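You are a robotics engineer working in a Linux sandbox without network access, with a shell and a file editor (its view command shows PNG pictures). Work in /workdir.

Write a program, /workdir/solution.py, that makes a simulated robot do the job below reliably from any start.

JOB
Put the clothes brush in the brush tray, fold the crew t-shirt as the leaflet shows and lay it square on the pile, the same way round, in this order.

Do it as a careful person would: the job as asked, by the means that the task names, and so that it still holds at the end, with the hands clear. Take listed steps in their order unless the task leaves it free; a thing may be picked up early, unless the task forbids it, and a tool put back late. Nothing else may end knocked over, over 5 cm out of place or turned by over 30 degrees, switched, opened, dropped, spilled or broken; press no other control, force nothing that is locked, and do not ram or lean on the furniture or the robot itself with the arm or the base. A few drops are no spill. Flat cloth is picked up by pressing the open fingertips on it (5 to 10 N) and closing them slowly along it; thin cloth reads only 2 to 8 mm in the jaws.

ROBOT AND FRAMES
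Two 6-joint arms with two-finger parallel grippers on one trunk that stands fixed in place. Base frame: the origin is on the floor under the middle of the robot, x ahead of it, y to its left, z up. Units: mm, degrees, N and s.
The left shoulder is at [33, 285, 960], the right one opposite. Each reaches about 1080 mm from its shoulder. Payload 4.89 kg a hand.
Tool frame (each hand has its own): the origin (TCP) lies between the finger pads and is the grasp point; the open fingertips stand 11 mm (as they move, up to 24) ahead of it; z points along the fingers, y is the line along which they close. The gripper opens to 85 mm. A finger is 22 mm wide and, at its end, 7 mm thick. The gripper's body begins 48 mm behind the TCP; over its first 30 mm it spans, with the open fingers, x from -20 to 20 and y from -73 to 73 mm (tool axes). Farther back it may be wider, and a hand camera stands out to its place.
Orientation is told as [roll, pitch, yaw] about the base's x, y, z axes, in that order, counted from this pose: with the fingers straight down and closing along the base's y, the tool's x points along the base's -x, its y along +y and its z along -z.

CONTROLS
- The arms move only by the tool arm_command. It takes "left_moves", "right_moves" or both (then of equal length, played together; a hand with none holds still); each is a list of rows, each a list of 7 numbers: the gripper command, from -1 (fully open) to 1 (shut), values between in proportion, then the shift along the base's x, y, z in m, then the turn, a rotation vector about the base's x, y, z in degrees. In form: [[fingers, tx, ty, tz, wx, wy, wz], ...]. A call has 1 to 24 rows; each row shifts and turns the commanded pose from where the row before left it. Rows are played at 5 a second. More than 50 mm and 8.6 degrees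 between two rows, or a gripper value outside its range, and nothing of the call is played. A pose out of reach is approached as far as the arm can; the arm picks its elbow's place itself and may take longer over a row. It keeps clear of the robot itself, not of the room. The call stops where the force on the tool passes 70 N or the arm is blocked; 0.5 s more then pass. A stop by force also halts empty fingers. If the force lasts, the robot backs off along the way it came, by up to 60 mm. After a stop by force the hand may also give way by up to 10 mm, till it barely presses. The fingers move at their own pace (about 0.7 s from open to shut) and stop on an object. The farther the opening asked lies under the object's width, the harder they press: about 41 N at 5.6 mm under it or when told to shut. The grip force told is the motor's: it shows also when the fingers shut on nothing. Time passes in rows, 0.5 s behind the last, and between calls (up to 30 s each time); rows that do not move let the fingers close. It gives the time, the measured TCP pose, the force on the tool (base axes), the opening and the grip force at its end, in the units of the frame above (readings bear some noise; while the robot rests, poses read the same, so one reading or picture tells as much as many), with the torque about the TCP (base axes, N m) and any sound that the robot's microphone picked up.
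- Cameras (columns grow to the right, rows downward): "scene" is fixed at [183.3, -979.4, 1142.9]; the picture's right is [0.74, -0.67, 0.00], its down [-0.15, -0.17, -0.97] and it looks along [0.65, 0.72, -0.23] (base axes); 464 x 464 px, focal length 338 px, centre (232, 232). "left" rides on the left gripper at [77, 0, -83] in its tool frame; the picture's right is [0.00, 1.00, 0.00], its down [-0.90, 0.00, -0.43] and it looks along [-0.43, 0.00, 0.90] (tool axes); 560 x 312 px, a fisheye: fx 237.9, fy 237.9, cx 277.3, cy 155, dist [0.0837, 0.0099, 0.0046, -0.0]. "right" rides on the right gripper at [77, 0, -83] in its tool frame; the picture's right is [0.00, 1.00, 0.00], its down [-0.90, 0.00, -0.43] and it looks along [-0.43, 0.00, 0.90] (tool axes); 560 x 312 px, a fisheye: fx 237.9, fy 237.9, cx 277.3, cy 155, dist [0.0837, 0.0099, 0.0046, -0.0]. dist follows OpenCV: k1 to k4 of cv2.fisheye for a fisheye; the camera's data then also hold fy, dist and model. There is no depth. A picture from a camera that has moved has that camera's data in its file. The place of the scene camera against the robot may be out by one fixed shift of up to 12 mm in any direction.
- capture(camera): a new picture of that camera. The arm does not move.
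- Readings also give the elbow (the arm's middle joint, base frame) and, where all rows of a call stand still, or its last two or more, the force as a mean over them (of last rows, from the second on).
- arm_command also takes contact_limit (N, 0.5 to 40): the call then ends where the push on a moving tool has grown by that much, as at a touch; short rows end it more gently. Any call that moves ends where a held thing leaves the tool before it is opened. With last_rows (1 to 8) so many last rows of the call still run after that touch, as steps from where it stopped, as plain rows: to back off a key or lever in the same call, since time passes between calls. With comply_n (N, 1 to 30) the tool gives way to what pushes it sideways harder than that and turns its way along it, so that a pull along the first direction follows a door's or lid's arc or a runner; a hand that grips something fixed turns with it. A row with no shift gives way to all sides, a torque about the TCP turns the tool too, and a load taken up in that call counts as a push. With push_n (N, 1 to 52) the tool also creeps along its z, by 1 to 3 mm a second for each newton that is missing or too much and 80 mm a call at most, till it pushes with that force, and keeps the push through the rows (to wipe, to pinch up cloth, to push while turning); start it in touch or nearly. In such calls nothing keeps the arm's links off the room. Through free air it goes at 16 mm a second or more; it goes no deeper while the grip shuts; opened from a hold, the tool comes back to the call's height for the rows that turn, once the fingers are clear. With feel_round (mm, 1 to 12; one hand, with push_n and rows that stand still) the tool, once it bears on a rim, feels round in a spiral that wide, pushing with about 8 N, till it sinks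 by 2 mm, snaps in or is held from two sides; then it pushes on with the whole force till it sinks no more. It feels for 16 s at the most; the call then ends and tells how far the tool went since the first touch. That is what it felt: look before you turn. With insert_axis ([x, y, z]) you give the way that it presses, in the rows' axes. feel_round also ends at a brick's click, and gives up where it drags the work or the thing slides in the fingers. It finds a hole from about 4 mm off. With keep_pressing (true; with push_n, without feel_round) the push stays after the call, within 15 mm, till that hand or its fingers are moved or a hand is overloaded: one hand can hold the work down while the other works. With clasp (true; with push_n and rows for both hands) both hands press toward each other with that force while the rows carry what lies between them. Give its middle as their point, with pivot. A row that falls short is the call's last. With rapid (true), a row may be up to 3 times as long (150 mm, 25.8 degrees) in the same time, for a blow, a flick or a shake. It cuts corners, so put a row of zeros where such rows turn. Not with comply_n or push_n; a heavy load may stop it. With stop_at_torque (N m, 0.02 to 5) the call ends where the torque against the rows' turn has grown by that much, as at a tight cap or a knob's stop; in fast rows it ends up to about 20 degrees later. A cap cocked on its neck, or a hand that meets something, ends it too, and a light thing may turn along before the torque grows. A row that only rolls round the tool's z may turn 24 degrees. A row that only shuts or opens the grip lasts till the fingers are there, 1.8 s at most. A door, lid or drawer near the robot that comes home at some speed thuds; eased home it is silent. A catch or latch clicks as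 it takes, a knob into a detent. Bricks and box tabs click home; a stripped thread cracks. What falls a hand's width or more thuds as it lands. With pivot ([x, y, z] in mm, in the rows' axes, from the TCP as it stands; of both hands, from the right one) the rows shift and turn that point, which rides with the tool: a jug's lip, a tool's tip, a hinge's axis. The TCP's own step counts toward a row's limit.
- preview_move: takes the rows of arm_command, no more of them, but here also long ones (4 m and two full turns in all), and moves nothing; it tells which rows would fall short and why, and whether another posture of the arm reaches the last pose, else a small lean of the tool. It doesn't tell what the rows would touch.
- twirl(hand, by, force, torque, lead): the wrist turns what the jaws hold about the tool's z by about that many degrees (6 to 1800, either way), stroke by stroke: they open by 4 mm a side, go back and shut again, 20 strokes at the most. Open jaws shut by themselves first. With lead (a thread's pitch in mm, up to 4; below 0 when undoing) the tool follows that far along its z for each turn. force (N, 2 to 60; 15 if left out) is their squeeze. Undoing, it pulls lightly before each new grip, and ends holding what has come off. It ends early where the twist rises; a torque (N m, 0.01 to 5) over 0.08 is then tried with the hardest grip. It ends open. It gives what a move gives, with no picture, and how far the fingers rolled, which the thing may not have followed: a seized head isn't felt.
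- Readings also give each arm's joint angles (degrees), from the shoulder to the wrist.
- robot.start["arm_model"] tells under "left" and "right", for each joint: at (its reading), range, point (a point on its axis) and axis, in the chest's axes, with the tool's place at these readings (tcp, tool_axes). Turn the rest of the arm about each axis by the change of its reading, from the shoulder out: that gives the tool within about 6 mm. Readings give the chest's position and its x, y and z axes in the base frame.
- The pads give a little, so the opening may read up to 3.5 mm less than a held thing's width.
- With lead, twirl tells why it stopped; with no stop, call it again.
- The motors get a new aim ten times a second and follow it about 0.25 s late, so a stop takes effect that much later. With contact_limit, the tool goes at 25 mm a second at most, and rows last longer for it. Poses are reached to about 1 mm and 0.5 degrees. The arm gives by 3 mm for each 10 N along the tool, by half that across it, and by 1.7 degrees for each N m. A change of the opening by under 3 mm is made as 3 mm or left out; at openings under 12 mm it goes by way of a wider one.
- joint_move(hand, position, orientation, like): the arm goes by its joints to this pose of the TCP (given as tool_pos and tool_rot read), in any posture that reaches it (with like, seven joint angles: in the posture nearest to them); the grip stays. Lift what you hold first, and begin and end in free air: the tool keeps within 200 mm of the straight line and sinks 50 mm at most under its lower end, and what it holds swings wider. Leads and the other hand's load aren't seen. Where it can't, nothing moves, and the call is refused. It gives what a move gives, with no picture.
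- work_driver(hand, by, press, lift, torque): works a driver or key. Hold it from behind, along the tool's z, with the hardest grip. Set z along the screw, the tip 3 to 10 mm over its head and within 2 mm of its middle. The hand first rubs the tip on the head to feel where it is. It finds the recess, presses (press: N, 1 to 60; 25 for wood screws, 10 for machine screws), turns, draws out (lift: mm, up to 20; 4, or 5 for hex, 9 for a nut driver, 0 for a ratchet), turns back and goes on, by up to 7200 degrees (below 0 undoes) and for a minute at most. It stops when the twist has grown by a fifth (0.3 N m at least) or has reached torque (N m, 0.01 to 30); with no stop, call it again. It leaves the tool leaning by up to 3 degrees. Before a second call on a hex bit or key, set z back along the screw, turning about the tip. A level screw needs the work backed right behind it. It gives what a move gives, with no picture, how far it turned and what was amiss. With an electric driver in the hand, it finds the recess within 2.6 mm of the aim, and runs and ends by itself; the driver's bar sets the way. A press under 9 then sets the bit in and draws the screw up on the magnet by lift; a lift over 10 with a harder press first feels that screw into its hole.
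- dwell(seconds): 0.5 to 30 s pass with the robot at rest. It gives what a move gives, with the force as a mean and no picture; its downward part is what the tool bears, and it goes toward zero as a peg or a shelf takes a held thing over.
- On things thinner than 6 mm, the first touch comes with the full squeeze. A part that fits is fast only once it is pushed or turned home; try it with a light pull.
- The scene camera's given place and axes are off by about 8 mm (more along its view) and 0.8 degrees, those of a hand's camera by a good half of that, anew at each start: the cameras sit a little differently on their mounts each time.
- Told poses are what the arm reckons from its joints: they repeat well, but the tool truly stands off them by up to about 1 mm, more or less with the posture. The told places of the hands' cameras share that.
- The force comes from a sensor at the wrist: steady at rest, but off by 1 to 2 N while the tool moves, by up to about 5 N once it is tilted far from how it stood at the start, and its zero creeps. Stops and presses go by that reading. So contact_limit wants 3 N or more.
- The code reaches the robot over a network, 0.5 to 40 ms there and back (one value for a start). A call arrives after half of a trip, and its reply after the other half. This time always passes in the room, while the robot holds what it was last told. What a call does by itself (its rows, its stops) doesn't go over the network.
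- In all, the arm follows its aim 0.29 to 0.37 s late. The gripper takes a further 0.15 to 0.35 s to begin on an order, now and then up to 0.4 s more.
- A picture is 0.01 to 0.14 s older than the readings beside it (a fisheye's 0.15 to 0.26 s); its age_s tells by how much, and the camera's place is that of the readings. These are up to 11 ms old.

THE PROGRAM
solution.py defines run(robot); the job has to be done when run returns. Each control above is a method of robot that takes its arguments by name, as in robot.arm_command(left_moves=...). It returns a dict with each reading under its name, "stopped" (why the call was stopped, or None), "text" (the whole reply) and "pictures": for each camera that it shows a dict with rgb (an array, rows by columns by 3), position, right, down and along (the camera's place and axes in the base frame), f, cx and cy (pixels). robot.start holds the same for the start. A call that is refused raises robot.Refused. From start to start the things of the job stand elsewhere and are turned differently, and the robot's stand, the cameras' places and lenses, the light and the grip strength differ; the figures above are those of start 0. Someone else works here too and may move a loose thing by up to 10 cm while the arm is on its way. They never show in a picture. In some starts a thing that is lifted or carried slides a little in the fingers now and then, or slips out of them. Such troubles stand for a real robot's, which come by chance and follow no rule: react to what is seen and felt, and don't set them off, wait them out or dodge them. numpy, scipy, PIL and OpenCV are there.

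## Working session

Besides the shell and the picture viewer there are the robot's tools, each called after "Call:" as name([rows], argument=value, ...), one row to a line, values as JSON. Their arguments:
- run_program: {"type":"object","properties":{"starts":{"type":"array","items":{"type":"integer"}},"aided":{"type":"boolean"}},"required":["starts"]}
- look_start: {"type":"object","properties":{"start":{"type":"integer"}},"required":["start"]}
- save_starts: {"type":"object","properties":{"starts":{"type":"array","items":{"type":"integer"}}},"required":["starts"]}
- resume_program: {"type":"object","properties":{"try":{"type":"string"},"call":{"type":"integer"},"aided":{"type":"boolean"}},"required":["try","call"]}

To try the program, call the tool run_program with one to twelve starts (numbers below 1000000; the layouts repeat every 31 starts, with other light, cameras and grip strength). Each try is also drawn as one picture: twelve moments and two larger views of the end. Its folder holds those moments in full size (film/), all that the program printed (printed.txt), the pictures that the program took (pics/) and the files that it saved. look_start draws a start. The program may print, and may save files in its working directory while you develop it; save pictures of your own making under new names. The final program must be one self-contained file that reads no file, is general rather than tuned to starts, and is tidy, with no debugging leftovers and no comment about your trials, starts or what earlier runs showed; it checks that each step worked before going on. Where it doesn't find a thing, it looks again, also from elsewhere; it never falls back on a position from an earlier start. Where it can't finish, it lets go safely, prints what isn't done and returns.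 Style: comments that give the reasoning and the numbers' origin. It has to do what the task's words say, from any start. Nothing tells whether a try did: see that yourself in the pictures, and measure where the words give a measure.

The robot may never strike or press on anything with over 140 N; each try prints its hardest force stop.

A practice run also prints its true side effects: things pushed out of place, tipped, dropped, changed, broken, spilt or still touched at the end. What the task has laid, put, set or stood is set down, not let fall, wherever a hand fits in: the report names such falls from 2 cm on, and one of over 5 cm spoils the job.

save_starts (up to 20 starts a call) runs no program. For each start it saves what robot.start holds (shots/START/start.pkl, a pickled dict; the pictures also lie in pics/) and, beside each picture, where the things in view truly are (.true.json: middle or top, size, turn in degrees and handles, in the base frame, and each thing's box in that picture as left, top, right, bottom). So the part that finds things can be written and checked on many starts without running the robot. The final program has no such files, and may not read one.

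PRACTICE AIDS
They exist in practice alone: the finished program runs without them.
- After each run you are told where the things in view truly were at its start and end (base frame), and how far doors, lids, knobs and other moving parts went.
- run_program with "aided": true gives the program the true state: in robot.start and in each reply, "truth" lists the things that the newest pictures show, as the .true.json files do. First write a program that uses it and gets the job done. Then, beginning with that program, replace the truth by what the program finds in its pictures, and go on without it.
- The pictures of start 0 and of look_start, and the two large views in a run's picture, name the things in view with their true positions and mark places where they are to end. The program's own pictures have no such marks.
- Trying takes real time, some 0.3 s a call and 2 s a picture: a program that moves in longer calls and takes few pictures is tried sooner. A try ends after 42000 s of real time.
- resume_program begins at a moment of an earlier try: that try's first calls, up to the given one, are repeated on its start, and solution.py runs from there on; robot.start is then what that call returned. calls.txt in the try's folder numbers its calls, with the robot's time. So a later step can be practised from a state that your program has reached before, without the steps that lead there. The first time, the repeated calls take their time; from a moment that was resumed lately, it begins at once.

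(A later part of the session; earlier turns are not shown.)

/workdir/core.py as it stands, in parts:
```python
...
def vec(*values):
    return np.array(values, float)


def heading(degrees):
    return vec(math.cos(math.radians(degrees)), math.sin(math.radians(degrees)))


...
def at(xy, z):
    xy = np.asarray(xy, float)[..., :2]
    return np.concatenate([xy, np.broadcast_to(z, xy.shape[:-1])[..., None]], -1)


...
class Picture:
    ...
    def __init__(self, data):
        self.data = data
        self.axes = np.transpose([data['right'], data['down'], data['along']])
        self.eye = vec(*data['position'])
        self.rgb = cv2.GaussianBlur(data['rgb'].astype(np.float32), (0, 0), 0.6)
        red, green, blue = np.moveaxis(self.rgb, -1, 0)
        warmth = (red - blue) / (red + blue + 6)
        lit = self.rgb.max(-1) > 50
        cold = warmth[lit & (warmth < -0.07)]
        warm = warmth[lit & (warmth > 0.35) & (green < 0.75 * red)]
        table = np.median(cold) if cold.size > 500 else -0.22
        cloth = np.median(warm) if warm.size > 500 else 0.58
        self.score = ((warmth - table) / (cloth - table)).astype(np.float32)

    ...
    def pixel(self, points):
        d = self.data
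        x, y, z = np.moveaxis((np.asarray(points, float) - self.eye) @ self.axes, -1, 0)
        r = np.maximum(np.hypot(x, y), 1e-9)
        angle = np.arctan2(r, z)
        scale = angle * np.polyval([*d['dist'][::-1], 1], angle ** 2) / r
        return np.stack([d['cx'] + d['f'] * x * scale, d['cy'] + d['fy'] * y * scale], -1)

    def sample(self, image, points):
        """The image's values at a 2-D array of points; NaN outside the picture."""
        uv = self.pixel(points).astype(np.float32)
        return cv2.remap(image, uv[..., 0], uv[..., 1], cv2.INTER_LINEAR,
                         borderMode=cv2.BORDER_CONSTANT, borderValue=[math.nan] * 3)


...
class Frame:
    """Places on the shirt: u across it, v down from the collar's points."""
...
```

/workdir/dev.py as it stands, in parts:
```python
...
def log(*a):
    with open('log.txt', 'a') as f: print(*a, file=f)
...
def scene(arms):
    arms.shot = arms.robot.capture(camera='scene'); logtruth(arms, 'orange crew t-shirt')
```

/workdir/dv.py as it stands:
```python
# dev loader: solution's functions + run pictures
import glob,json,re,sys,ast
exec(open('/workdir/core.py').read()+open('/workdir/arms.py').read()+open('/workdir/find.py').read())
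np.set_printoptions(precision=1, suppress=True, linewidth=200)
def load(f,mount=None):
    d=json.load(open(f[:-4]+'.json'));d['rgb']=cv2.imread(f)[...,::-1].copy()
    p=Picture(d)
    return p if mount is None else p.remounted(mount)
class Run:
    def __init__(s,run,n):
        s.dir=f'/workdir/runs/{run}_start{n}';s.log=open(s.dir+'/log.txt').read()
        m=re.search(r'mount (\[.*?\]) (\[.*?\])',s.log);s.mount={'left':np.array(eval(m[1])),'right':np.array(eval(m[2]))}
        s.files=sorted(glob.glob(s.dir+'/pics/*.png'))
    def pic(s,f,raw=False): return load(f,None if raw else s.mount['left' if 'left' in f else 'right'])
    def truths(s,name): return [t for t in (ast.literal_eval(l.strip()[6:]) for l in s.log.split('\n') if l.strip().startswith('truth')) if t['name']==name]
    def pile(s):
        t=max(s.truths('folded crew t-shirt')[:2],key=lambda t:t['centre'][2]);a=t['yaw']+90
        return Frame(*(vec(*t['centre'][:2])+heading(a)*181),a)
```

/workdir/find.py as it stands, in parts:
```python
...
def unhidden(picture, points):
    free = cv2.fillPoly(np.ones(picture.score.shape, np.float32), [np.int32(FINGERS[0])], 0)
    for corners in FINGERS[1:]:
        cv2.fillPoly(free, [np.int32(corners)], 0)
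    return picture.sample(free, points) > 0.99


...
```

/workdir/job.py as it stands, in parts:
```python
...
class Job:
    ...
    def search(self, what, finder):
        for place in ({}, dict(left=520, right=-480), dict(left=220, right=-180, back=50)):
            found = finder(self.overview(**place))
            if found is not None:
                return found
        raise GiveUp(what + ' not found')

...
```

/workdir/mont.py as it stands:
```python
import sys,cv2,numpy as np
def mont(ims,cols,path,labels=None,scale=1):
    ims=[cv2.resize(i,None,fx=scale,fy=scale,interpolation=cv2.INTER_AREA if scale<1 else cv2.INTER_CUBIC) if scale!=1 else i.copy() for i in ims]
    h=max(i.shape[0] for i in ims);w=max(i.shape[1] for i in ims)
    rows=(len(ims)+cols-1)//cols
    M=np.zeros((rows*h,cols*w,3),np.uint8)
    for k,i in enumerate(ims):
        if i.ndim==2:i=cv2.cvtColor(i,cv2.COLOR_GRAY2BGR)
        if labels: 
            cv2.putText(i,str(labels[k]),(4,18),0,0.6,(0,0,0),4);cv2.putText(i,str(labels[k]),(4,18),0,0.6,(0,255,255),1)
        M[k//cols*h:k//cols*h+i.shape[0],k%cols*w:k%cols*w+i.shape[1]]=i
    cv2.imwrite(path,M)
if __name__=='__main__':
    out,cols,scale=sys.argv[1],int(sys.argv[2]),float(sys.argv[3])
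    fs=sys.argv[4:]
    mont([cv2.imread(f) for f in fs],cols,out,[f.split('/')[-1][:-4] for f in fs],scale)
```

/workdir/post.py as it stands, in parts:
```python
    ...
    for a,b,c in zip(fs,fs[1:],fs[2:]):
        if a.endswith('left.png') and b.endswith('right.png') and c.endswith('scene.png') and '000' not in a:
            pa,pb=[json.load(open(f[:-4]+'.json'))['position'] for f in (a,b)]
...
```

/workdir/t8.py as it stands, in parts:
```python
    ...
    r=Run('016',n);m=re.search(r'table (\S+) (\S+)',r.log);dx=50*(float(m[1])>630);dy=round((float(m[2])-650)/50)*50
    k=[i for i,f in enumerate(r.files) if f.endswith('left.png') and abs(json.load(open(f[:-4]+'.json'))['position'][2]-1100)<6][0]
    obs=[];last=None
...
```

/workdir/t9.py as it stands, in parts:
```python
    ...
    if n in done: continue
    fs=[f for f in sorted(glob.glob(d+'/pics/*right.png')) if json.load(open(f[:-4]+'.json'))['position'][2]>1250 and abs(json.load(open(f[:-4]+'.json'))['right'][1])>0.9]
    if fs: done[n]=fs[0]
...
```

```bash
cd /workdir; cat > fin.py <<'E'
# fin.py RUN out what starts... ; what: lay (top view after lay-down with the pile's outline), hem
import sys,glob,json,re
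from dv import *
from mont import mont
def ortho(pics,fr,z,u0=-215,u1=215,v0=-70,v1=440,mm=1.15):
    u,v=np.meshgrid(np.arange(u0,u1,mm),np.arange(v0,v1,mm));P=at(fr(u,v),z)
    out=np.zeros(P.shape,np.uint8);best=np.full(u.shape,1e9)
    for p in pics:
        d=np.linalg.norm(P-p.eye,axis=-1)+1e4*~unhidden(p,P);m=d<best
        im=np.nan_to_num(p.sample(p.data['rgb'].astype(np.float32),P));out[m]=np.clip(im,0,255)[m];best[m]=d[m]
    out=out[...,::-1].copy()
    return out,lambda a,b:(int((a-u0)/mm),int((b-v0)/mm))
def lastpile(R):
    t=max(R.truths('folded crew t-shirt')[-2:],key=lambda t:t['centre'][2]);a=t['yaw']+90
    return Frame(*(vec(*t['centre'][:2])+heading(a)*181),a)
def meta(f): return json.load(open(f[:-4]+'.json'))
if __name__=='__main__':
    run,out,what=sys.argv[1:4];ims=[];lab=[]
    for s in sys.argv[4:]:
        R=Run(run,s)
        if what=='lay':
            fs=[f for f in R.files if f.endswith('right.png') and abs(meta(f)['position'][2]-1230)<6]
            fr=lastpile(R);im,px=ortho([R.pic(fs[int(sys.argv[0] and -1)])],fr,790)
            cv2.rectangle(im,px(-143,-5),px(143,367),(0,255,0),1)
        else:
            sec=R.log[R.log.index('== fold_hem'):];p=[float(x) for x in re.search(r'FIT\s+\[(.*?)\]',sec)[1].split()]
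            prs=[(a,b) for a,b,c in zip(R.files,R.files[1:],R.files[2:]) if a.endswith('left.png') and b.endswith('right.png') and c.endswith('scene.png') and meta(a)['position'][2]>1270]
            im,px=ortho([R.pic(f) for f in prs[{'hem':3,'strip':2}[what]]],Frame(*p[:3]),755,*(() if what=='hem' else (-215,215,-90,680,1.5)))
            if what=='hem': cv2.rectangle(im,px(-143,0),px(143,365),(0,255,0),1)
        ims.append(im);lab.append(s)
    mont(ims,5,out,lab)
E
S="93 133 156 188 223 271 289 360 386 459"; python fin.py 019 v/a.png lay $S; python fin.py 019 v/b.png hem $S; for s in $S; do head -1 runs/019_start$s/log.txt; done
```

```text
{'hem': (40, 30, 0, 0), 'lay': (50, 40, 35, 50, 26, 20)}
{'hem': (30, 24, 35, 25), 'lay': (40, 30, 35, 50, 20, 16)}
{'hem': (40, 30, 35, 25), 'lay': (40, 30, 60, 36, 26, 20)}
{'hem': (40, 30, 0, 0), 'lay': (32, 26, 50, 58, 20, 14)}
{'hem': (30, 24, 35, 25), 'lay': (50, 40, 35, 50, 26, 20)}
{'hem': (40, 30, 35, 25), 'lay': (40, 30, 35, 50, 20, 16)}
{'hem': (40, 30, 0, 0), 'lay': (40, 30, 60, 36, 26, 20)}
{'hem': (40, 30, 35, 25), 'lay': (50, 40, 35, 50, 26, 20)}
{'hem': (40, 30, 0, 0), 'lay': (40, 30, 35, 50, 20, 16)}
{'hem': (40, 30, 35, 25), 'lay': (32, 26, 50, 58, 20, 14)}
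```

View /workdir/v/b.png

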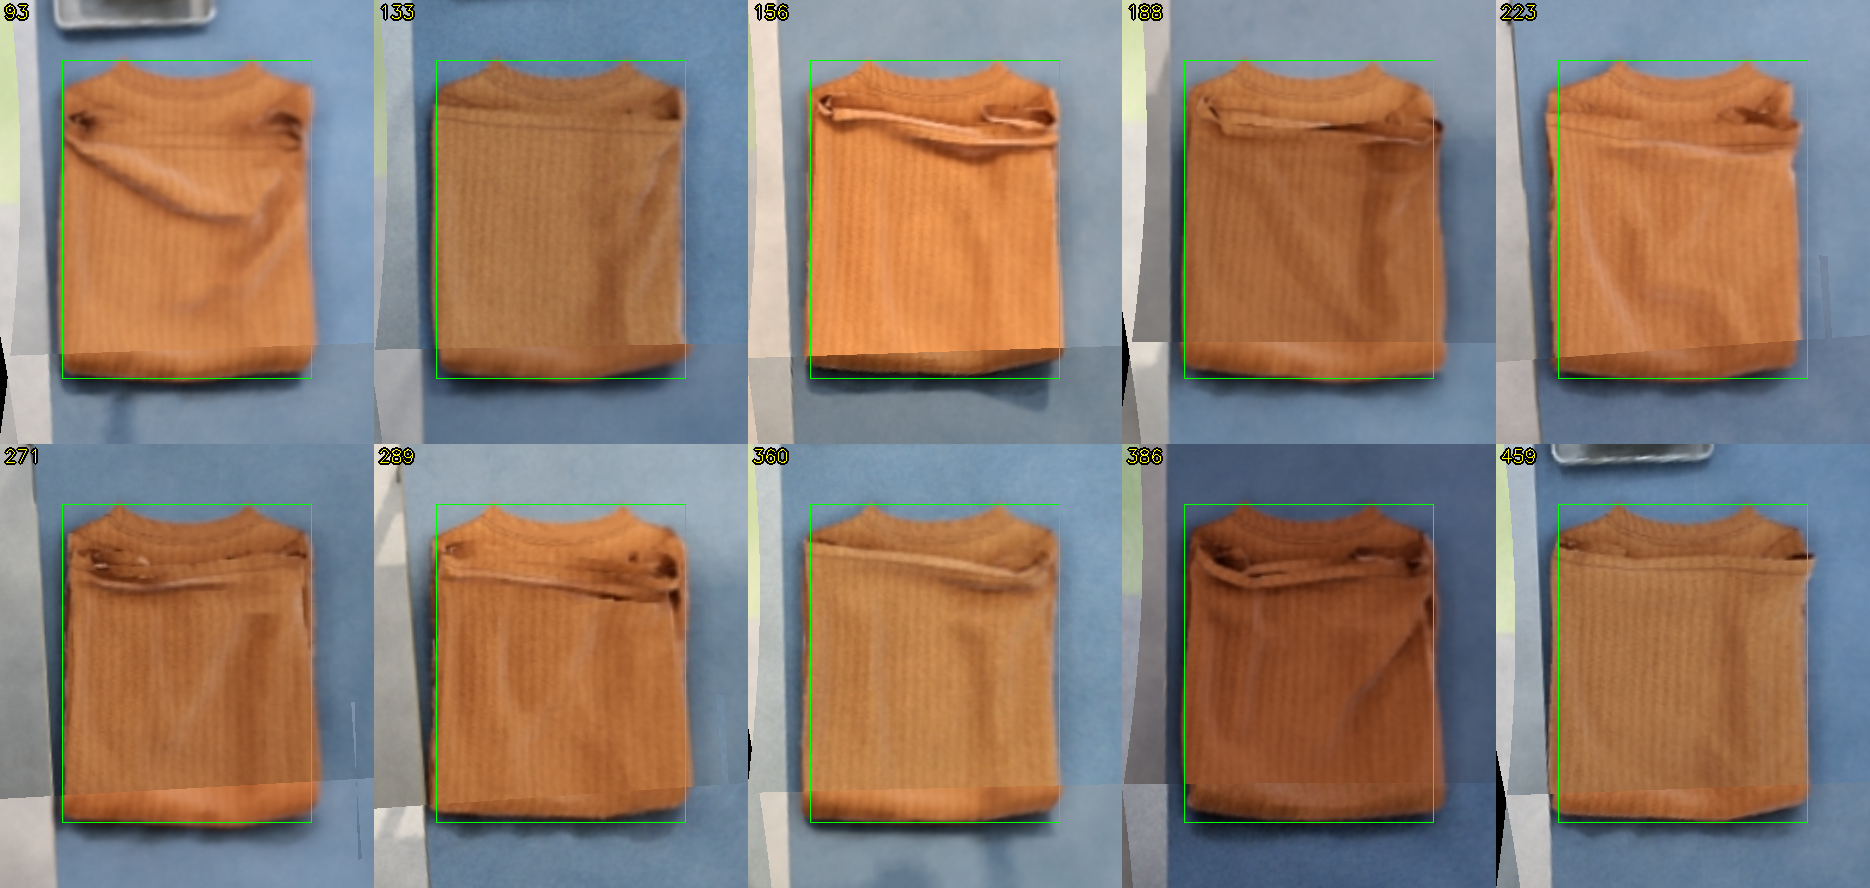

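View /workdir/v/a.png

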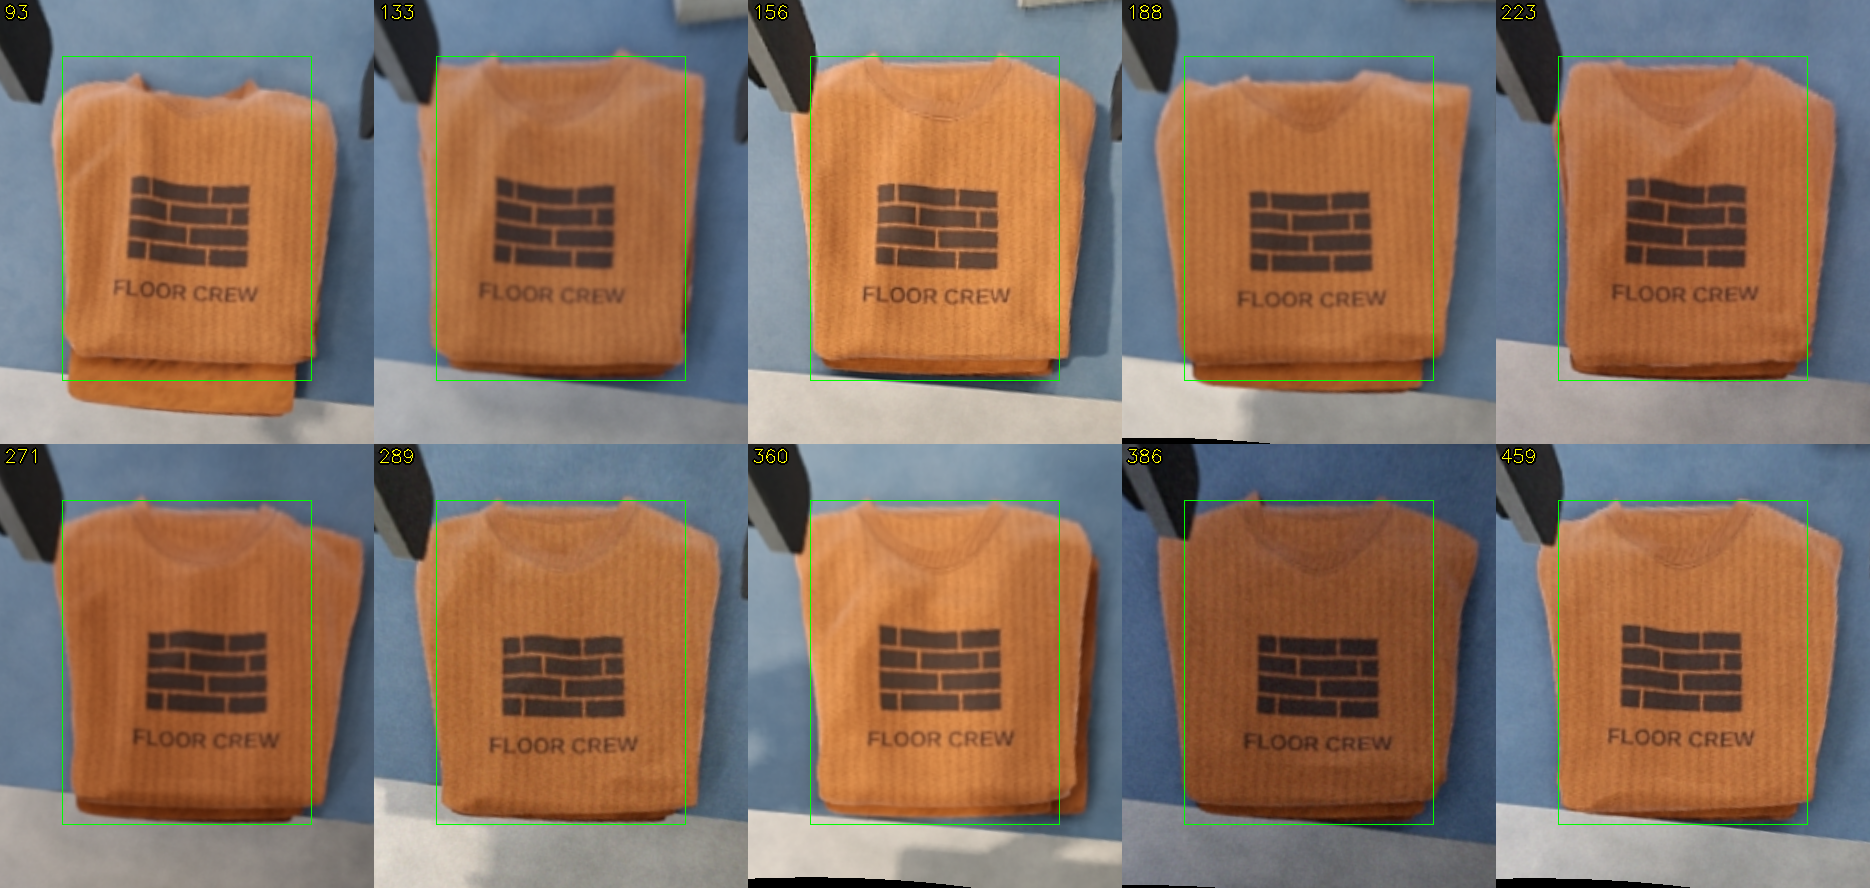

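```bash
cd /workdir; python - <<'E'
import glob,cv2
from mont import mont
ims=[];lab=[]
for s in (133,156,93,459):
    fs=sorted(glob.glob(f'runs/019_start{s}/pics/*scene.png'))[-4:]
    for f in fs:
        ims.append(cv2.imread(f)[60:260,130:370]);lab.append(f'{s}:'+f[-13:-10])
mont(ims,4,'v/a.png',lab,2)
ims=[];lab=[]
for s in (133,156,93):
    for h in ('left','right'):
        fs=sorted(glob.glob(f'runs/019_start{s}/pics/*.png'));sc=[i for i,f in enumerate(fs) if f.endswith('scene.png')][-4:]
        for i in sc:
            f=fs[i-2+(h=='right')];ims.append(cv2.imread(f));lab.append(f'{s}:'+f.split('/')[-1])
mont(ims,4,'v/b.png',lab,0.85)
E
```

```text
(no output)
```

View /workdir/v/a.png

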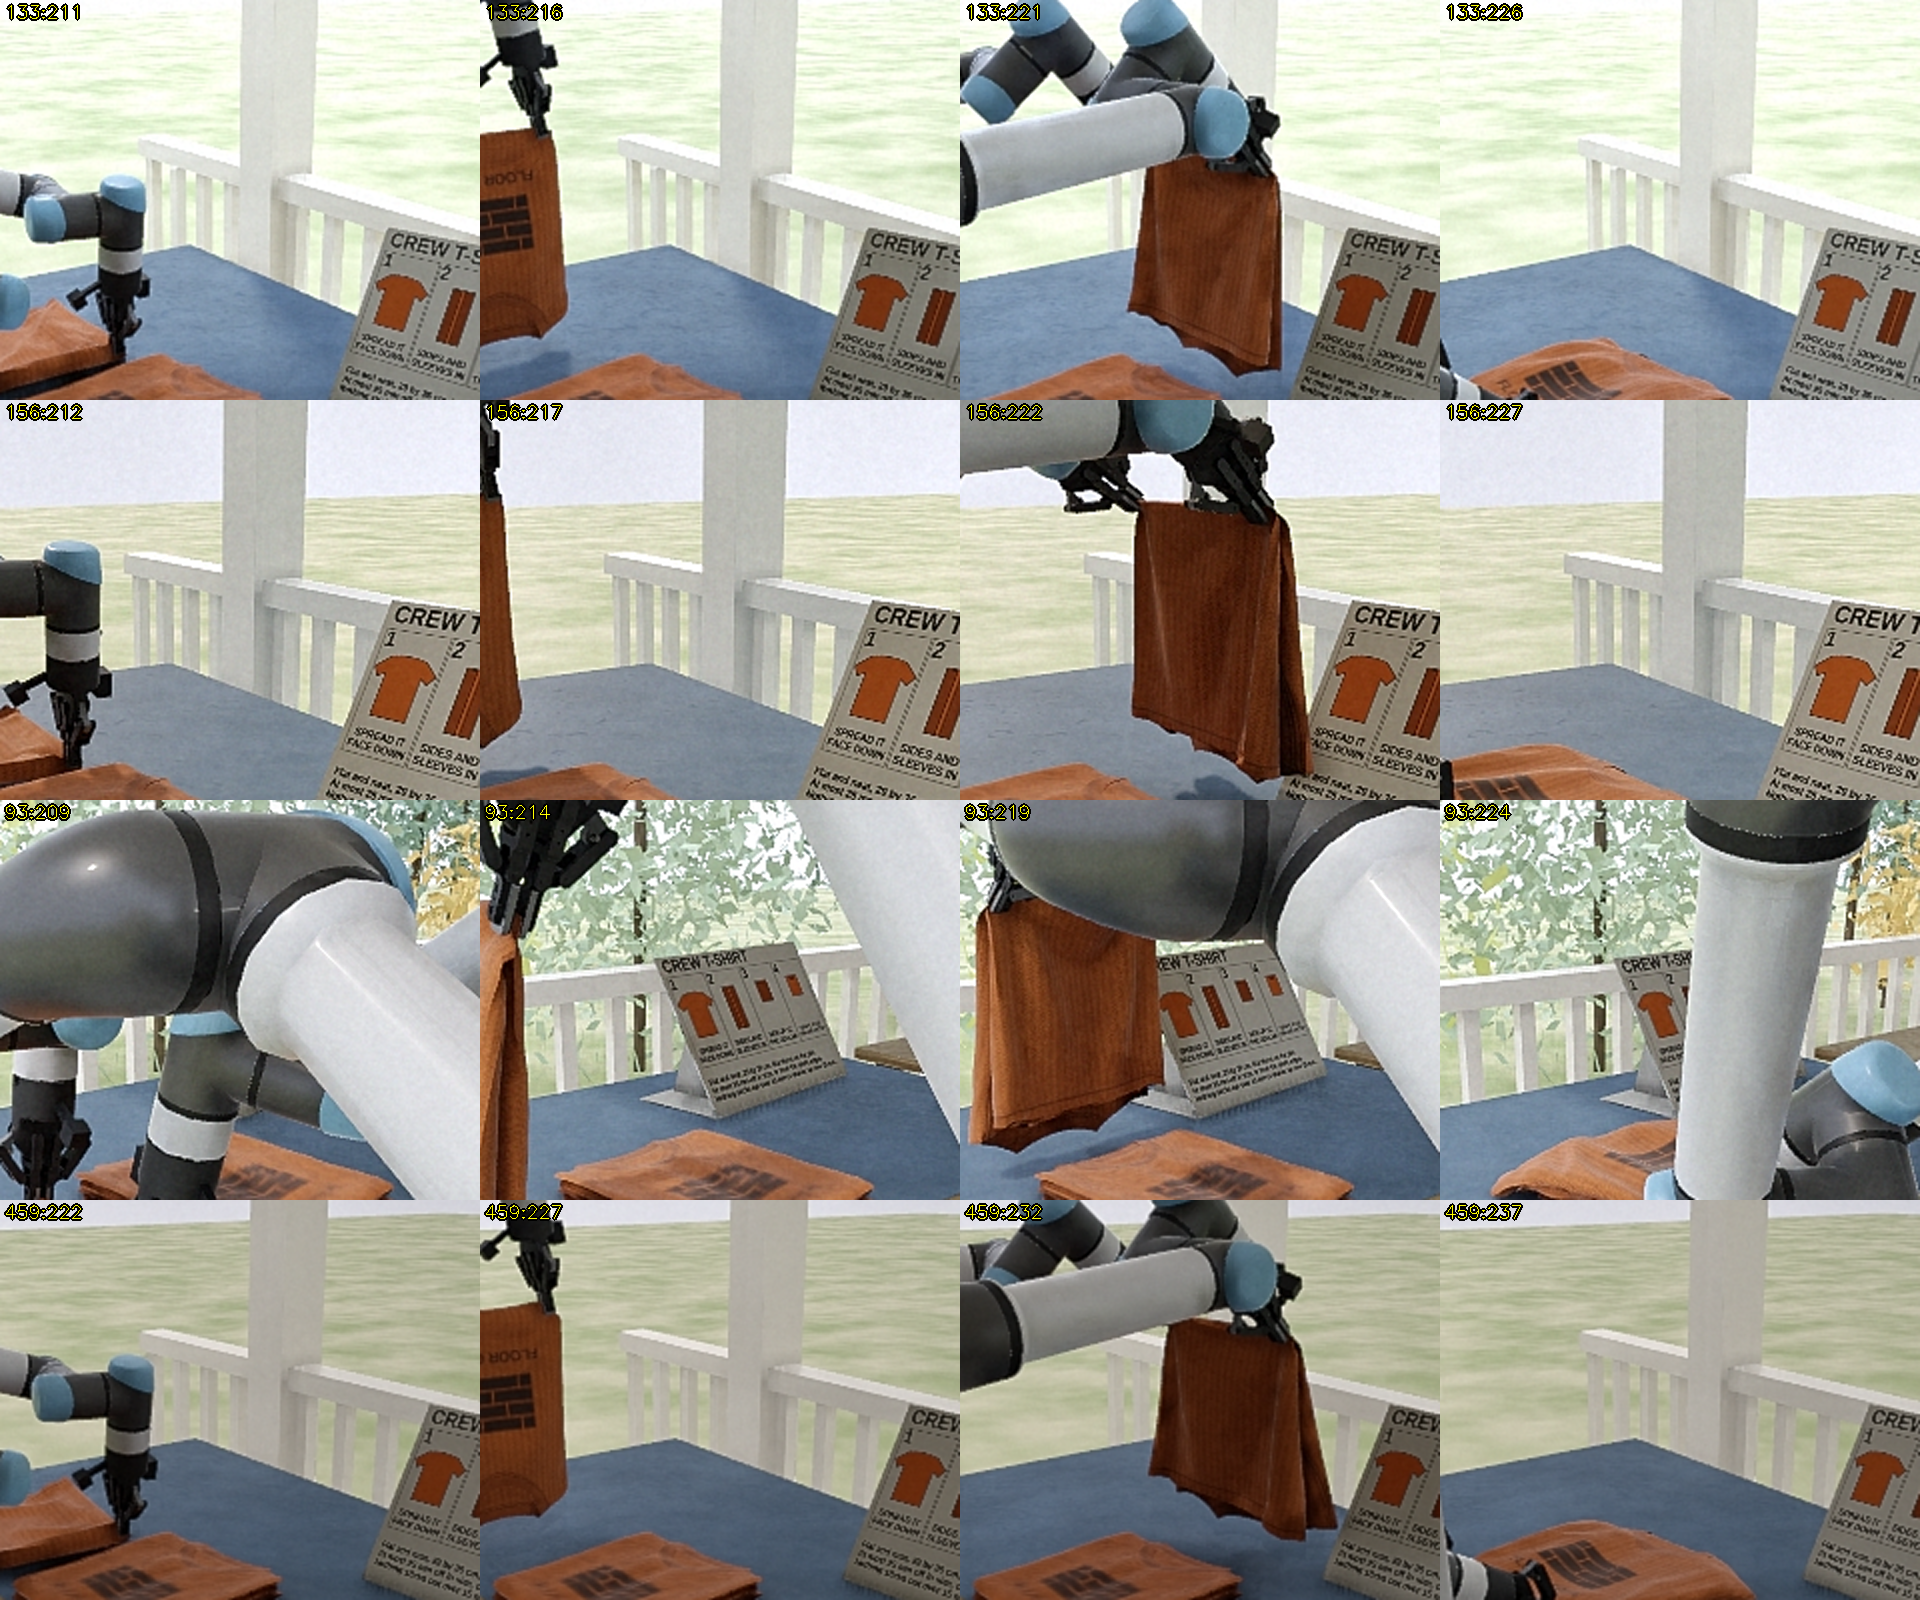

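View /workdir/v/b.png

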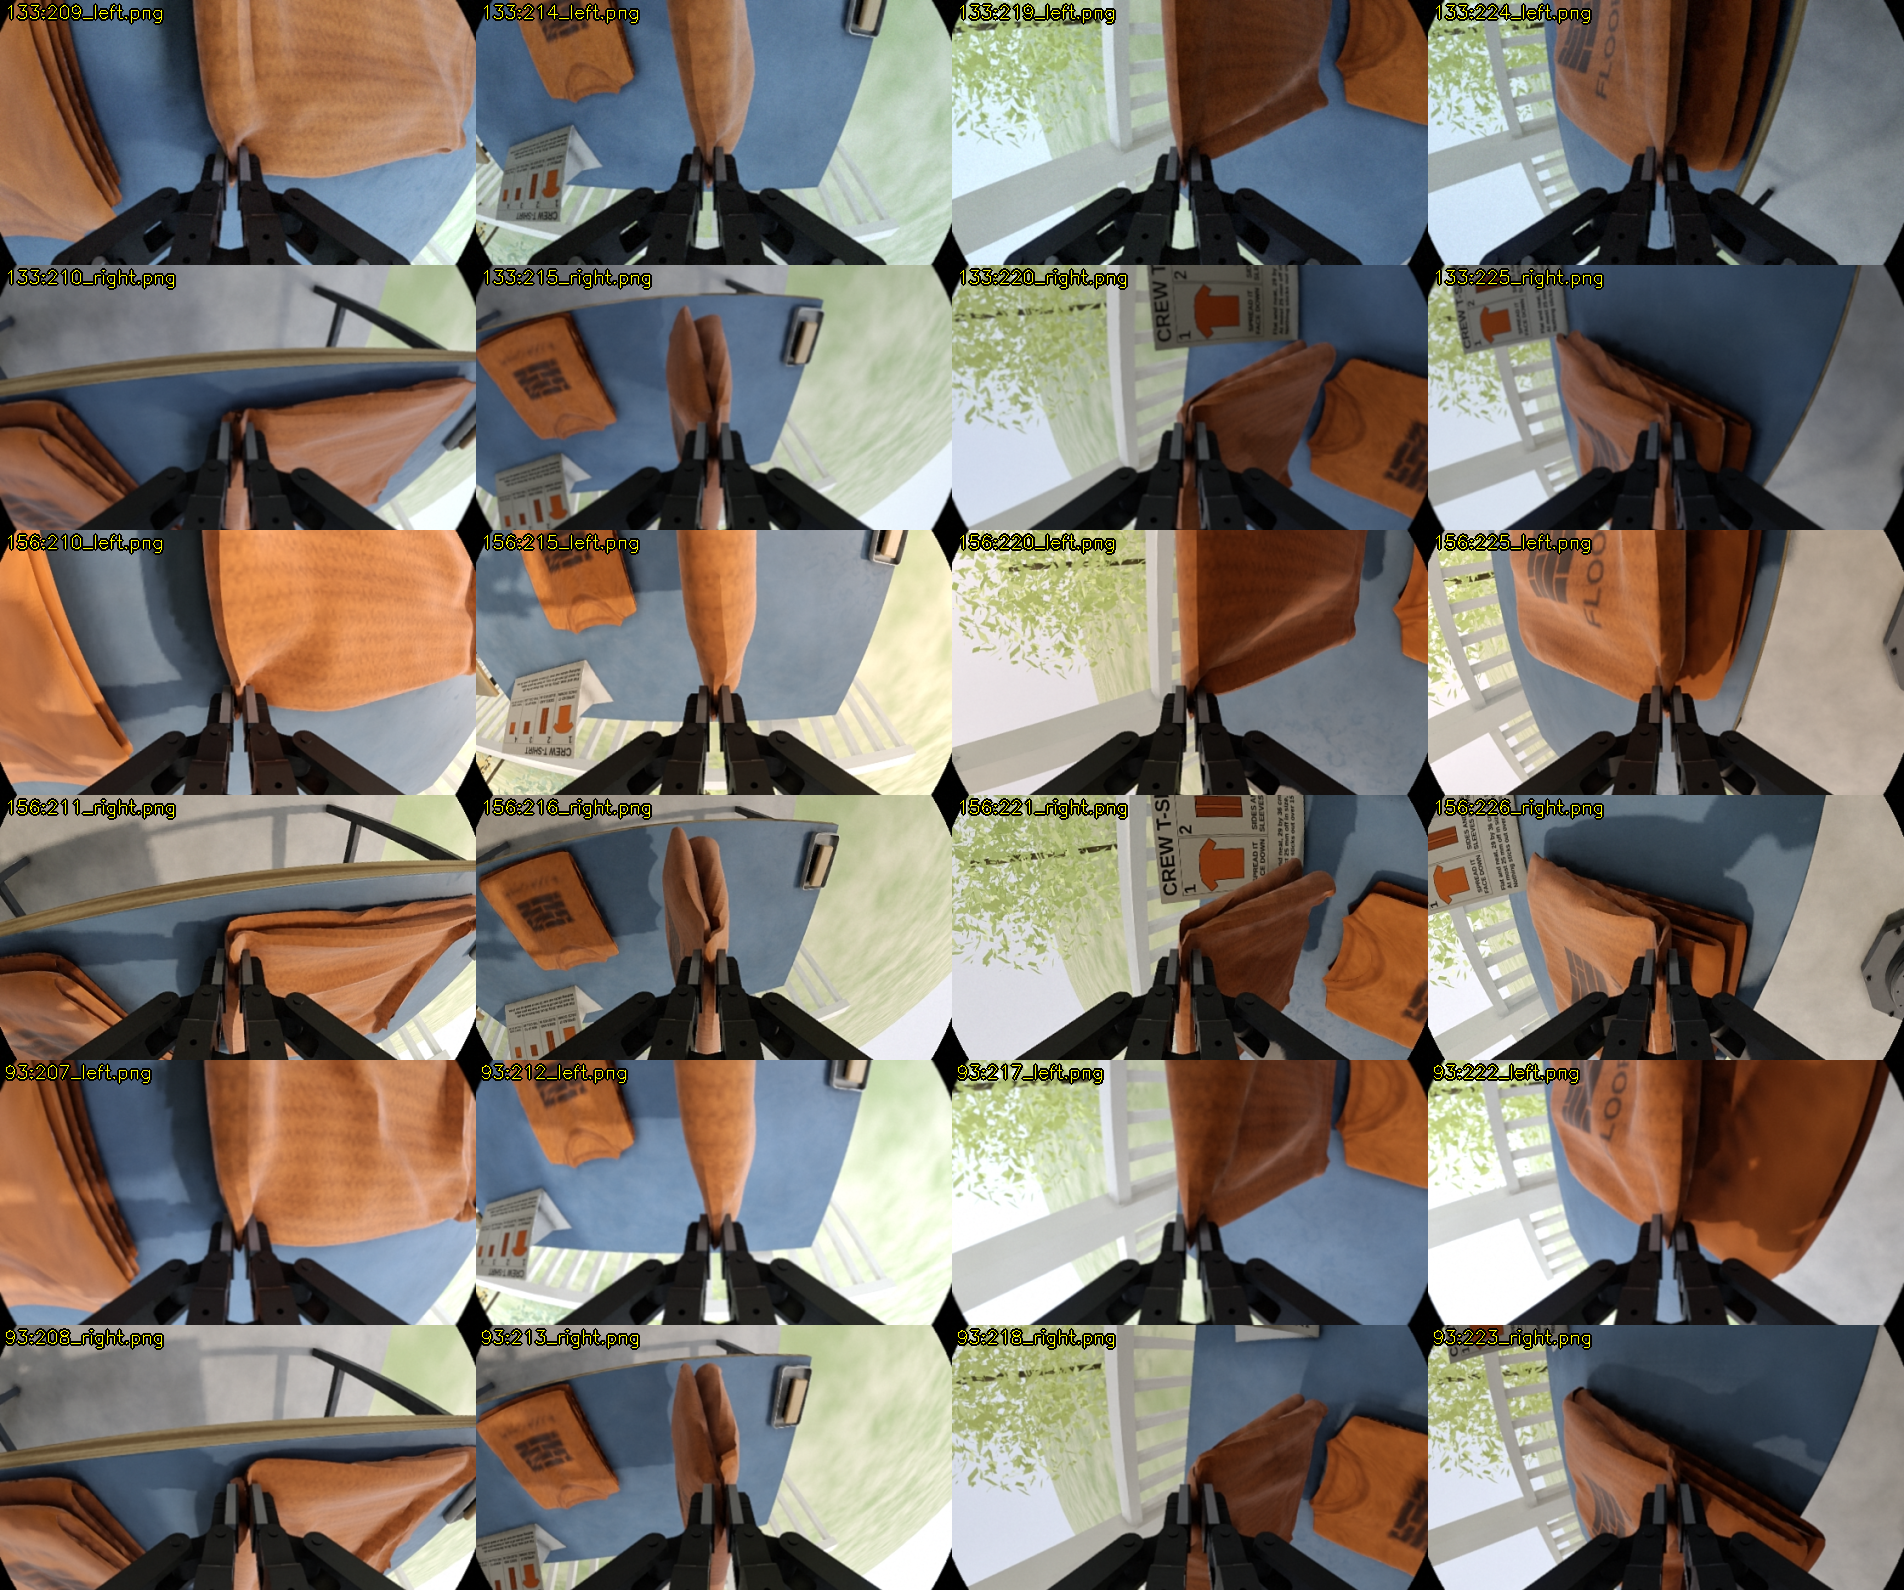

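```bash
cd /workdir; cat > tr.py <<'E'
import sys,re,ast
from dv import *
def stages(R):
    out=[];tag='';hands=None;sec=''
    for l in R.log.split('\n'):
        if l.startswith('=='): sec=l[3:]
        m=re.search(r'^(.*?) t=([\d.]+) .*?l:\[(.*?)\].*?r:\[(.*?)\]',l)
        if m: tag=m[1].strip();hands=[np.array(m[k].split(),float) for k in (3,4)]
        if l.strip().startswith('truth') and 'orange' in l:
            out.append((sec,tag,hands,ast.literal_eval(l.strip()[6:])))
    return out
if __name__=='__main__':
  for s in sys.argv[2:]:
    R=Run(sys.argv[1],s);print('start',s)
    for sec,tag,(l,r),t in stages(R):
        oc=np.array(t['own_corners']);c=np.array(t['corners']);n=np.array(t['neck'])
        if sec=='turn_over':
            mid=(l+r)/2;a=(l-r)/np.linalg.norm(l-r)
            dn={'pinched':vec(-a[1],a[0],0),'hang':vec(0,0,-1),'over the pile':vec(0,0,-1)}.get(tag,vec(a[1],-a[0],0));w=np.cross(a,dn)
            f=lambda P:' '.join('(%4.0f,%4.0f,%3.0f)'%((p-mid)@a,(p-mid)@dn,(p-mid)@w) for p in P)
            print(f'  {tag[:8]:8} own',f(oc),'neck',f([n]),'u',sorted(((c-mid)@a).round().astype(int).tolist()),t['top_z'])
        elif sec=='draw_near' or sec=='fold_hem' and tag=='measured':
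            x0=c[:,0].mean();print(f'  {sec[:8]:8} own',' '.join('(%4.0f,%4.0f,%3.0f)'%(p[0]-x0,p[1]-n[1],p[2]-740) for p in oc),t['top_z'])
E
python tr.py 019 133 156 188 223 289 360 459
```

```text
start 133
  draw_nea own (  30,-658, 18) ( -62,-657, 11) (  68,-123, 15) ( -10,-174,  5) 772.0
  fold_hem own ( 134, -56, 22) ( -70, -38,  8) (  66,-123, 10) ( -13,-174,  5) 790.0
  pinched  own ( 142, 261,  6) ( -67, 276,-11) (  73, 194, -8) (  -6, 143,-14) neck (  15, 318,-17) u [-144, -129, 142, 152] 782.0
  hang     own (  99, 295, 14) ( -81, 281, 16) (  20, 239, 33) (  20, 223, 15) neck (  14, 343,-21) u [-143, -109, 141, 155] 1148.0
  over the own ( 100, 300, -9) (-122, 291, 11) ( -35, 263,  5) (  61, 232, 16) neck (  13, 336,-25) u [-158, -153, 138, 154] 1138.0
  before l own ( 113, 294, 11) (-132, 285,  9) ( -39, 234,  4) (  56, 220, 10) neck (   7, 339, 26) u [-163, -142, 143, 162] 818.0
start 156
  draw_nea own (  34,-658, 20) ( -58,-661, 18) (  56,-125, 17) ( -10,-174,  5) 771.0
  fold_hem own (  79, -33,  8) ( -57, -16,  6) (  58,-124, 14) ( -10,-174,  5) 790.0
  pinched  own (  71, 288, -8) ( -71, 295,-13) (  53, 197, -2) ( -14, 145,-13) neck (   4, 321,-16) u [-150, -145, 136, 140] 786.0
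  hang     own (  60, 300, 25) (-115, 303, 19) (   3, 243, 28) (  -1, 222,  6) neck (   5, 343,-18) u [-149, -129, 132, 146] 1143.0
  over the own (  57, 303,-19) (-142, 311,-15) ( -47, 262,-28) (  11, 258,-27) neck (   6, 332,-53) u [-177, -152, 137, 151] 1132.0
  before l own (  39, 290, 11) (-161, 290, 29) ( -42, 264, 11) (   7, 261, 15) neck ( -11, 338, 31) u [-201, -144, 142, 147] 813.0
start 188
  draw_nea own (  49,-659, 13) ( -60,-664, 12) (  66,-124, 16) ( -13,-178,  5) 768.0
  fold_hem own ( 118, -52, 12) ( -68, -24,  6) (  62,-128, 11) ( -20,-180,  5) 794.0
  pinched  own ( 107, 278, -6) ( -83, 298,-13) (  53, 200, -5) ( -27, 145,-13) neck ( -17, 327,-16) u [-154, -152, 121, 145] 788.0
  hang     own ( 128, 302, 23) (-132, 306, 23) ( -20, 259,  6) (  25, 267,  6) neck (  -8, 348,-12) u [-146, -145, 145, 159] 1148.0
  over the own ( 135, 306,-18) (-163, 313,  8) ( -64, 278,-18) (  38, 271,-19) neck ( -12, 339,-41) u [-185, -161, 138, 157] 1141.0
  before l own ( 142, 299, 18) (-162, 295, 34) ( -70, 280,  7) (  41, 268,  8) neck (  -6, 327, 40) u [-198, -149, 144, 168] 812.0
start 223
  draw_nea own (  50,-669,  5) ( -50,-654, 16) (  40,-110, 18) ( -18,-184,  5) 770.0
  fold_hem own (  70, -37, 19) ( -62, -48, 10) (  42,-110, 15) ( -19,-182,  5) 791.0
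  pinched  own (  55, 286,  1) ( -78, 265, -9) (  30, 212, -2) ( -24, 135,-13) neck (   8, 322,-16) u [-149, -147, 130, 137] 784.0
  hang     own (  69, 287, 33) (-101, 283, 16) (   0, 249,  5) (  29, 213, 14) neck (   7, 345,-14) u [-140, -124, 136, 138] 1142.0
  over the own (  58, 292, -9) (-157, 289,-29) ( -48, 268,-38) (  36, 216,-15) neck (  -3, 335,-61) u [-183, -180, 114, 125] 1134.0
  before l own (  61, 280, 17) (-158, 270, 27) ( -56, 265, 11) (  33, 205,  9) neck (  -4, 336, 29) u [-194, -137, 123, 124] 820.0
start 289
  draw_nea own (  34,-661, 15) ( -56,-664, 16) (  30,-107, 25) (  -4,-179,  5) 773.0
  fold_hem own ( 104, -38,  7) ( -52, -20,  6) (  36,-109, 14) (  -6,-178,  5) 789.0
  pinched  own (  84, 289,-10) ( -77, 290,-13) (  20, 217, -2) ( -17, 145,-13) neck (   0, 326,-16) u [-150, -149, 128, 136] 784.0
  hang     own (  86, 305, 24) (-121, 302, 23) (  -7, 253, 15) (  18, 225, 15) neck (   3, 349, -3) u [-150, -126, 133, 136] 1147.0
  over the own (  75, 305,-23) (-164, 306,-14) ( -46, 267,-30) (  37, 243,-20) neck (  -3, 334,-64) u [-180, -157, 130, 143] 1138.0
  before l own (  84, 296,  8) (-176, 271, 42) ( -43, 269, 15) (  36, 248, 15) neck ( -13, 343, 23) u [-192, -144, 136, 146] 818.0
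start 360
  draw_nea own (  27,-659, 24) ( -59,-663, 17) (  66,-117, 13) (  -4,-176,  5) 769.0
  fold_hem own ( 122, -50, 12) ( -69, -25,  6) (  58,-120, 11) ( -12,-177,  5) 787.0
  pinched  own ( 132, 256, -4) ( -65, 282,-10) (  65, 189, -6) (  -7, 134,-12) neck (  22, 311,-15) u [-150, -125, 140, 155] 787.0
  hang     own ( 137, 276, 34) (-106, 288, 34) (  13, 234, 43) (  11, 198, 17) neck (  24, 333,  9) u [-148, -116, 141, 143] 1145.0
  over the own (  90, 290,-41) (-138, 293,-34) ( -18, 250,-19) (  39, 227, -2) neck (  13, 326,-71) u [-149, -146, 138, 156] 1131.0
  before l own ( 102, 282,  9) (-138, 284, 18) ( -13, 236, 13) (  50, 214, 12) neck (  16, 329, 29) u [-156, -149, 139, 172] 821.0
start 459
  draw_nea own (  32,-653, 11) ( -61,-665, 18) (  66,-121, 14) ( -14,-177,  5) 769.0
  fold_hem own (  85, -44,  6) ( -63, -19,  6) (  68,-122,  9) ( -14,-176,  5) 794.0
  pinched  own (  70, 291,-12) ( -83, 300,-14) (  57, 210, -9) ( -22, 151,-14) neck (  -5, 329,-17) u [-151, -146, 125, 138] 792.0
  pinched  own (  89, 272, -9) ( -67, 296,-14) (  69, 198, -7) ( -14, 145,-15) neck (  14, 322,-17) u [-146, -133, 142, 144] 790.0
  hang     own ( 100, 285, 29) (-142, 301, 59) ( -17, 267, 26) (  55, 242, 41) neck (  14, 347, -4) u [-146, -135, 141, 156] 1153.0
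  over the own (  89, 289,-31) (-172, 309,-18) ( -61, 282,-36) (  59, 268, -9) neck (   4, 335,-85) u [-180, -153, 147, 151] 1142.0
  before l own (  96, 286,  9) (-174, 283, 38) ( -51, 286,  9) (  61, 256, 10) neck (   2, 344, 26) u [-201, -144, 133, 159] 813.0
```

```bash
cd /workdir; for s in 93 188 360 223 459 156; do echo $s; sed -n '/== bring_pile/,$p' runs/019_start$s/log.txt | grep -E "^pile|stroke|over the|before let|!off|'folded" | cut -c1-150 | tail -7; done; python - <<'E'
from fin import *
ims=[];lab=[]
for s in ('93','188','360'):
    R=Run('019',s);fs=R.files;sc=[i for i,f in enumerate(fs) if f.endswith('scene.png')][-3:]
    fr=lastpile(R)
    for i in sc:
        p=R.pic(fs[i-1]);im=p.data['rgb'][...,::-1].copy()
        c=fr(vec(-143,143,143,-143,-143),vec(30,30,367,367,30));P=np.concatenate([np.linspace(a,b,10) for a,b in zip(c,c[1:])])
        cv2.polylines(im,[np.int32(p.pixel(at(P,772)))],False,(0,255,0),1);ims.append(im);lab.append(s)
mont(ims,3,'v/a.png',lab)
E
```

```text
93
   truth {'name': 'folded crew t-shirt', 'centre': [838.0, -491.0, 749.0], 'size': [286.0, 372.0, 20.0], 'yaw': -91.0, 'tilt': 0, 'foot_top_z': [736.0
  stroke side 90 slant 0.02 aside 6 way [-32.  427.2] spin 3.7
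pile [793.9 -72.6] 6.467476626623488
   truth {'name': 'folded crew t-shirt', 'centre': [799.0, -69.0, 769.0], 'size': [286.0, 372.0, 20.0], 'yaw': -84.0, 'tilt': 0, 'foot_top_z': [760.0,
   truth {'name': 'folded crew t-shirt', 'centre': [800.0, -61.0, 749.0], 'size': [286.0, 372.0, 20.0], 'yaw': -85.0, 'tilt': 0, 'foot_top_z': [736.0,
over the pile t=223.6 real=5078 l:[ 995.6   74.  1113. ] F[-0.6, 0.4, 0.2] gap 5.6/23.6 r:[1019.2 -170.2 1114.1] F[0.5, 0.8, -2.0] gap 6.4/17.5 
  before letting go t=229.5 real=5405 l:[646.9  35.5 797.9] F[0.8, 0.4, 1.7] gap 5.6/23.4 r:[ 668.1 -210.7  796.7] F[2.3, 1.7, -1.3] gap 6.4/17.4 
188
   truth {'name': 'folded crew t-shirt', 'centre': [858.0, -325.0, 749.0], 'size': [286.0, 372.0, 20.0], 'yaw': -99.0, 'tilt': 0, 'foot_top_z': [736.0
  stroke side 90 slant 0.27 aside 51 way [-55.  253.4] spin 11.7
pile [787.2 -68.8] 7.32887851257925
   truth {'name': 'folded crew t-shirt', 'centre': [790.0, -68.0, 769.0], 'size': [286.0, 372.0, 20.0], 'yaw': -83.0, 'tilt': 0, 'foot_top_z': [760.0,
   truth {'name': 'folded crew t-shirt', 'centre': [793.0, -57.0, 749.0], 'size': [286.0, 372.0, 20.0], 'yaw': -85.0, 'tilt': 0, 'foot_top_z': [736.0,
over the pile t=223.1 real=5209 l:[1000.8   87.8 1131.1] F[0.5, -0.4, -1.6] gap 4.0/24.5 r:[1031.8 -164.  1124.3] F[1.1, -1.2, -1.2] gap 4.8/24.6 
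  before letting go t=229.1 real=5491 l:[619.7  40.1 791.9] F[1.2, -0.7, -0.6] gap 4.0/24.7 r:[ 656.9 -211.7  791.4] F[1.7, -1.8, 0.7] gap 4.8/24.3 
360
   !off right  [ 819.7 -214.2  738.5] [ 819.6 -217.8  746.7]
   !off right stopped in row 4 (right hand): the held thing left the tool; the commanded pose is now the [ 822.3 -244.1  838.5] [ 821.7 -239.7  815.6]
pile [794.1 -80.8] 6.347238835566293
   truth {'name': 'folded crew t-shirt', 'centre': [796.0, -77.0, 769.0], 'size': [286.0, 372.0, 20.0], 'yaw': -85.0, 'tilt': 0, 'foot_top_z': [760.0,
   truth {'name': 'folded crew t-shirt', 'centre': [814.0, -129.0, 749.0], 'size': [286.0, 372.0, 20.0], 'yaw': -88.0, 'tilt': 0, 'foot_top_z': [736.0
over the pile t=223.3 real=4784 l:[ 996.2   66.1 1110.1] F[1.1, 1.1, -0.9] gap 7.2/15.7 r:[1021.5 -178.8 1117.9] F[0.9, 1.9, -1.0] gap 6.8/28.9 
  before letting go t=228.1 real=5120 l:[651.4  28.1 799.7] F[2.4, 0.7, -0.2] gap 7.2/15.2 r:[ 669.4 -218.6  798.8] F[1.7, 0.2, -0.7] gap 6.8/29.0 
223
   truth {'name': 'folded crew t-shirt', 'centre': [905.0, -364.0, 749.0], 'size': [286.0, 372.0, 20.0], 'yaw': -80.0, 'tilt': 0, 'foot_top_z': [736.0
  stroke side 90 slant 0.14 aside 14 way [-86.2 304.7] spin -7.5
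pile [809. -73.] 7.1929965467587955
   truth {'name': 'folded crew t-shirt', 'centre': [814.0, -72.0, 769.0], 'size': [286.0, 372.0, 20.0], 'yaw': -83.0, 'tilt': 0, 'foot_top_z': [760.0,
   truth {'name': 'folded crew t-shirt', 'centre': [816.0, -63.0, 749.0], 'size': [286.0, 372.0, 20.0], 'yaw': -84.0, 'tilt': 0, 'foot_top_z': [736.0,
over the pile t=222.2 real=5004 l:[1007.9   68.9 1120.1] F[0.4, -1.6, 0.2] gap 6.0/28.6 r:[1037.3 -164.6 1110.2] F[2.0, 1.1, -1.4] gap 6.8/28.6 
  before letting go t=227.1 real=5322 l:[654.2  24.5 798.2] F[1.9, -1.4, 2.3] gap 6.0/28.7 r:[ 689.9 -208.1  796.1] F[2.6, 2.2, 0.7] gap 6.8/29.4 
459
  stroke side 90 slant 0.2 aside 39 way [-54.1 444.4] spin 16.0
   !off right stopped in row 3 (right hand): the held thing left the tool; the commanded pose is now the [ 828.4 -253.4  838.5] [ 824.6 -249.6  787.9]
pile [788.6 -81.2] 6.4850744301035785
   truth {'name': 'folded crew t-shirt', 'centre': [791.0, -81.0, 769.0], 'size': [286.0, 372.0, 20.0], 'yaw': -84.0, 'tilt': 0, 'foot_top_z': [760.0,
   truth {'name': 'folded crew t-shirt', 'centre': [795.0, -80.0, 749.0], 'size': [286.0, 372.0, 20.0], 'yaw': -85.0, 'tilt': 0, 'foot_top_z': [736.0,
over the pile t=233.2 real=5393 l:[1000.8   70.1 1127.8] F[2.3, -1.5, -2.3] gap 6.3/30.2 r:[1032.2 -177.2 1128.9] F[0.0, 1.3, 0.8] gap 4.1/44.6 
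  before letting go t=238.2 real=5561 l:[625.5  27.  793.3] F[4.8, -1.4, -0.4] gap 6.3/30.7 r:[ 655.  -220.6  794.3] F[1.0, 1.3, 2.1] gap 4.1/45.0 
156
  stroke side 90 slant 0.19 aside 36 way [-50.  320.4] spin 10.6
   !off right stopped in row 4 (right hand): the held thing left the tool; the commanded pose is now the [ 831.2 -248.   838.5] [ 828.1 -243.6  806.1]
pile [797.5 -78.3] 4.940419759820969
   truth {'name': 'folded crew t-shirt', 'centre': [799.0, -74.0, 769.0], 'size': [286.0, 372.0, 20.0], 'yaw': -85.0, 'tilt': 0, 'foot_top_z': [760.0,
   truth {'name': 'folded crew t-shirt', 'centre': [807.0, -86.0, 749.0], 'size': [286.0, 372.0, 20.0], 'yaw': -87.0, 'tilt': 0, 'foot_top_z': [736.0,
over the pile t=233.8 real=5253 l:[1023.9   69.6 1122. ] F[2.8, -0.8, -1.9] gap 4.7/35.5 r:[1048.3 -177.9 1119.5] F[1.8, 0.3, -4.2] gap 6.5/35.8 
  before letting go t=240.0 real=5516 l:[639.8  35.4 798.5] F[2.8, -0.5, 0.1] gap 4.3/35.9 r:[ 668.2 -212.   798.7] F[2.6, 0.5, -1.9] gap 6.5/36.3 
```

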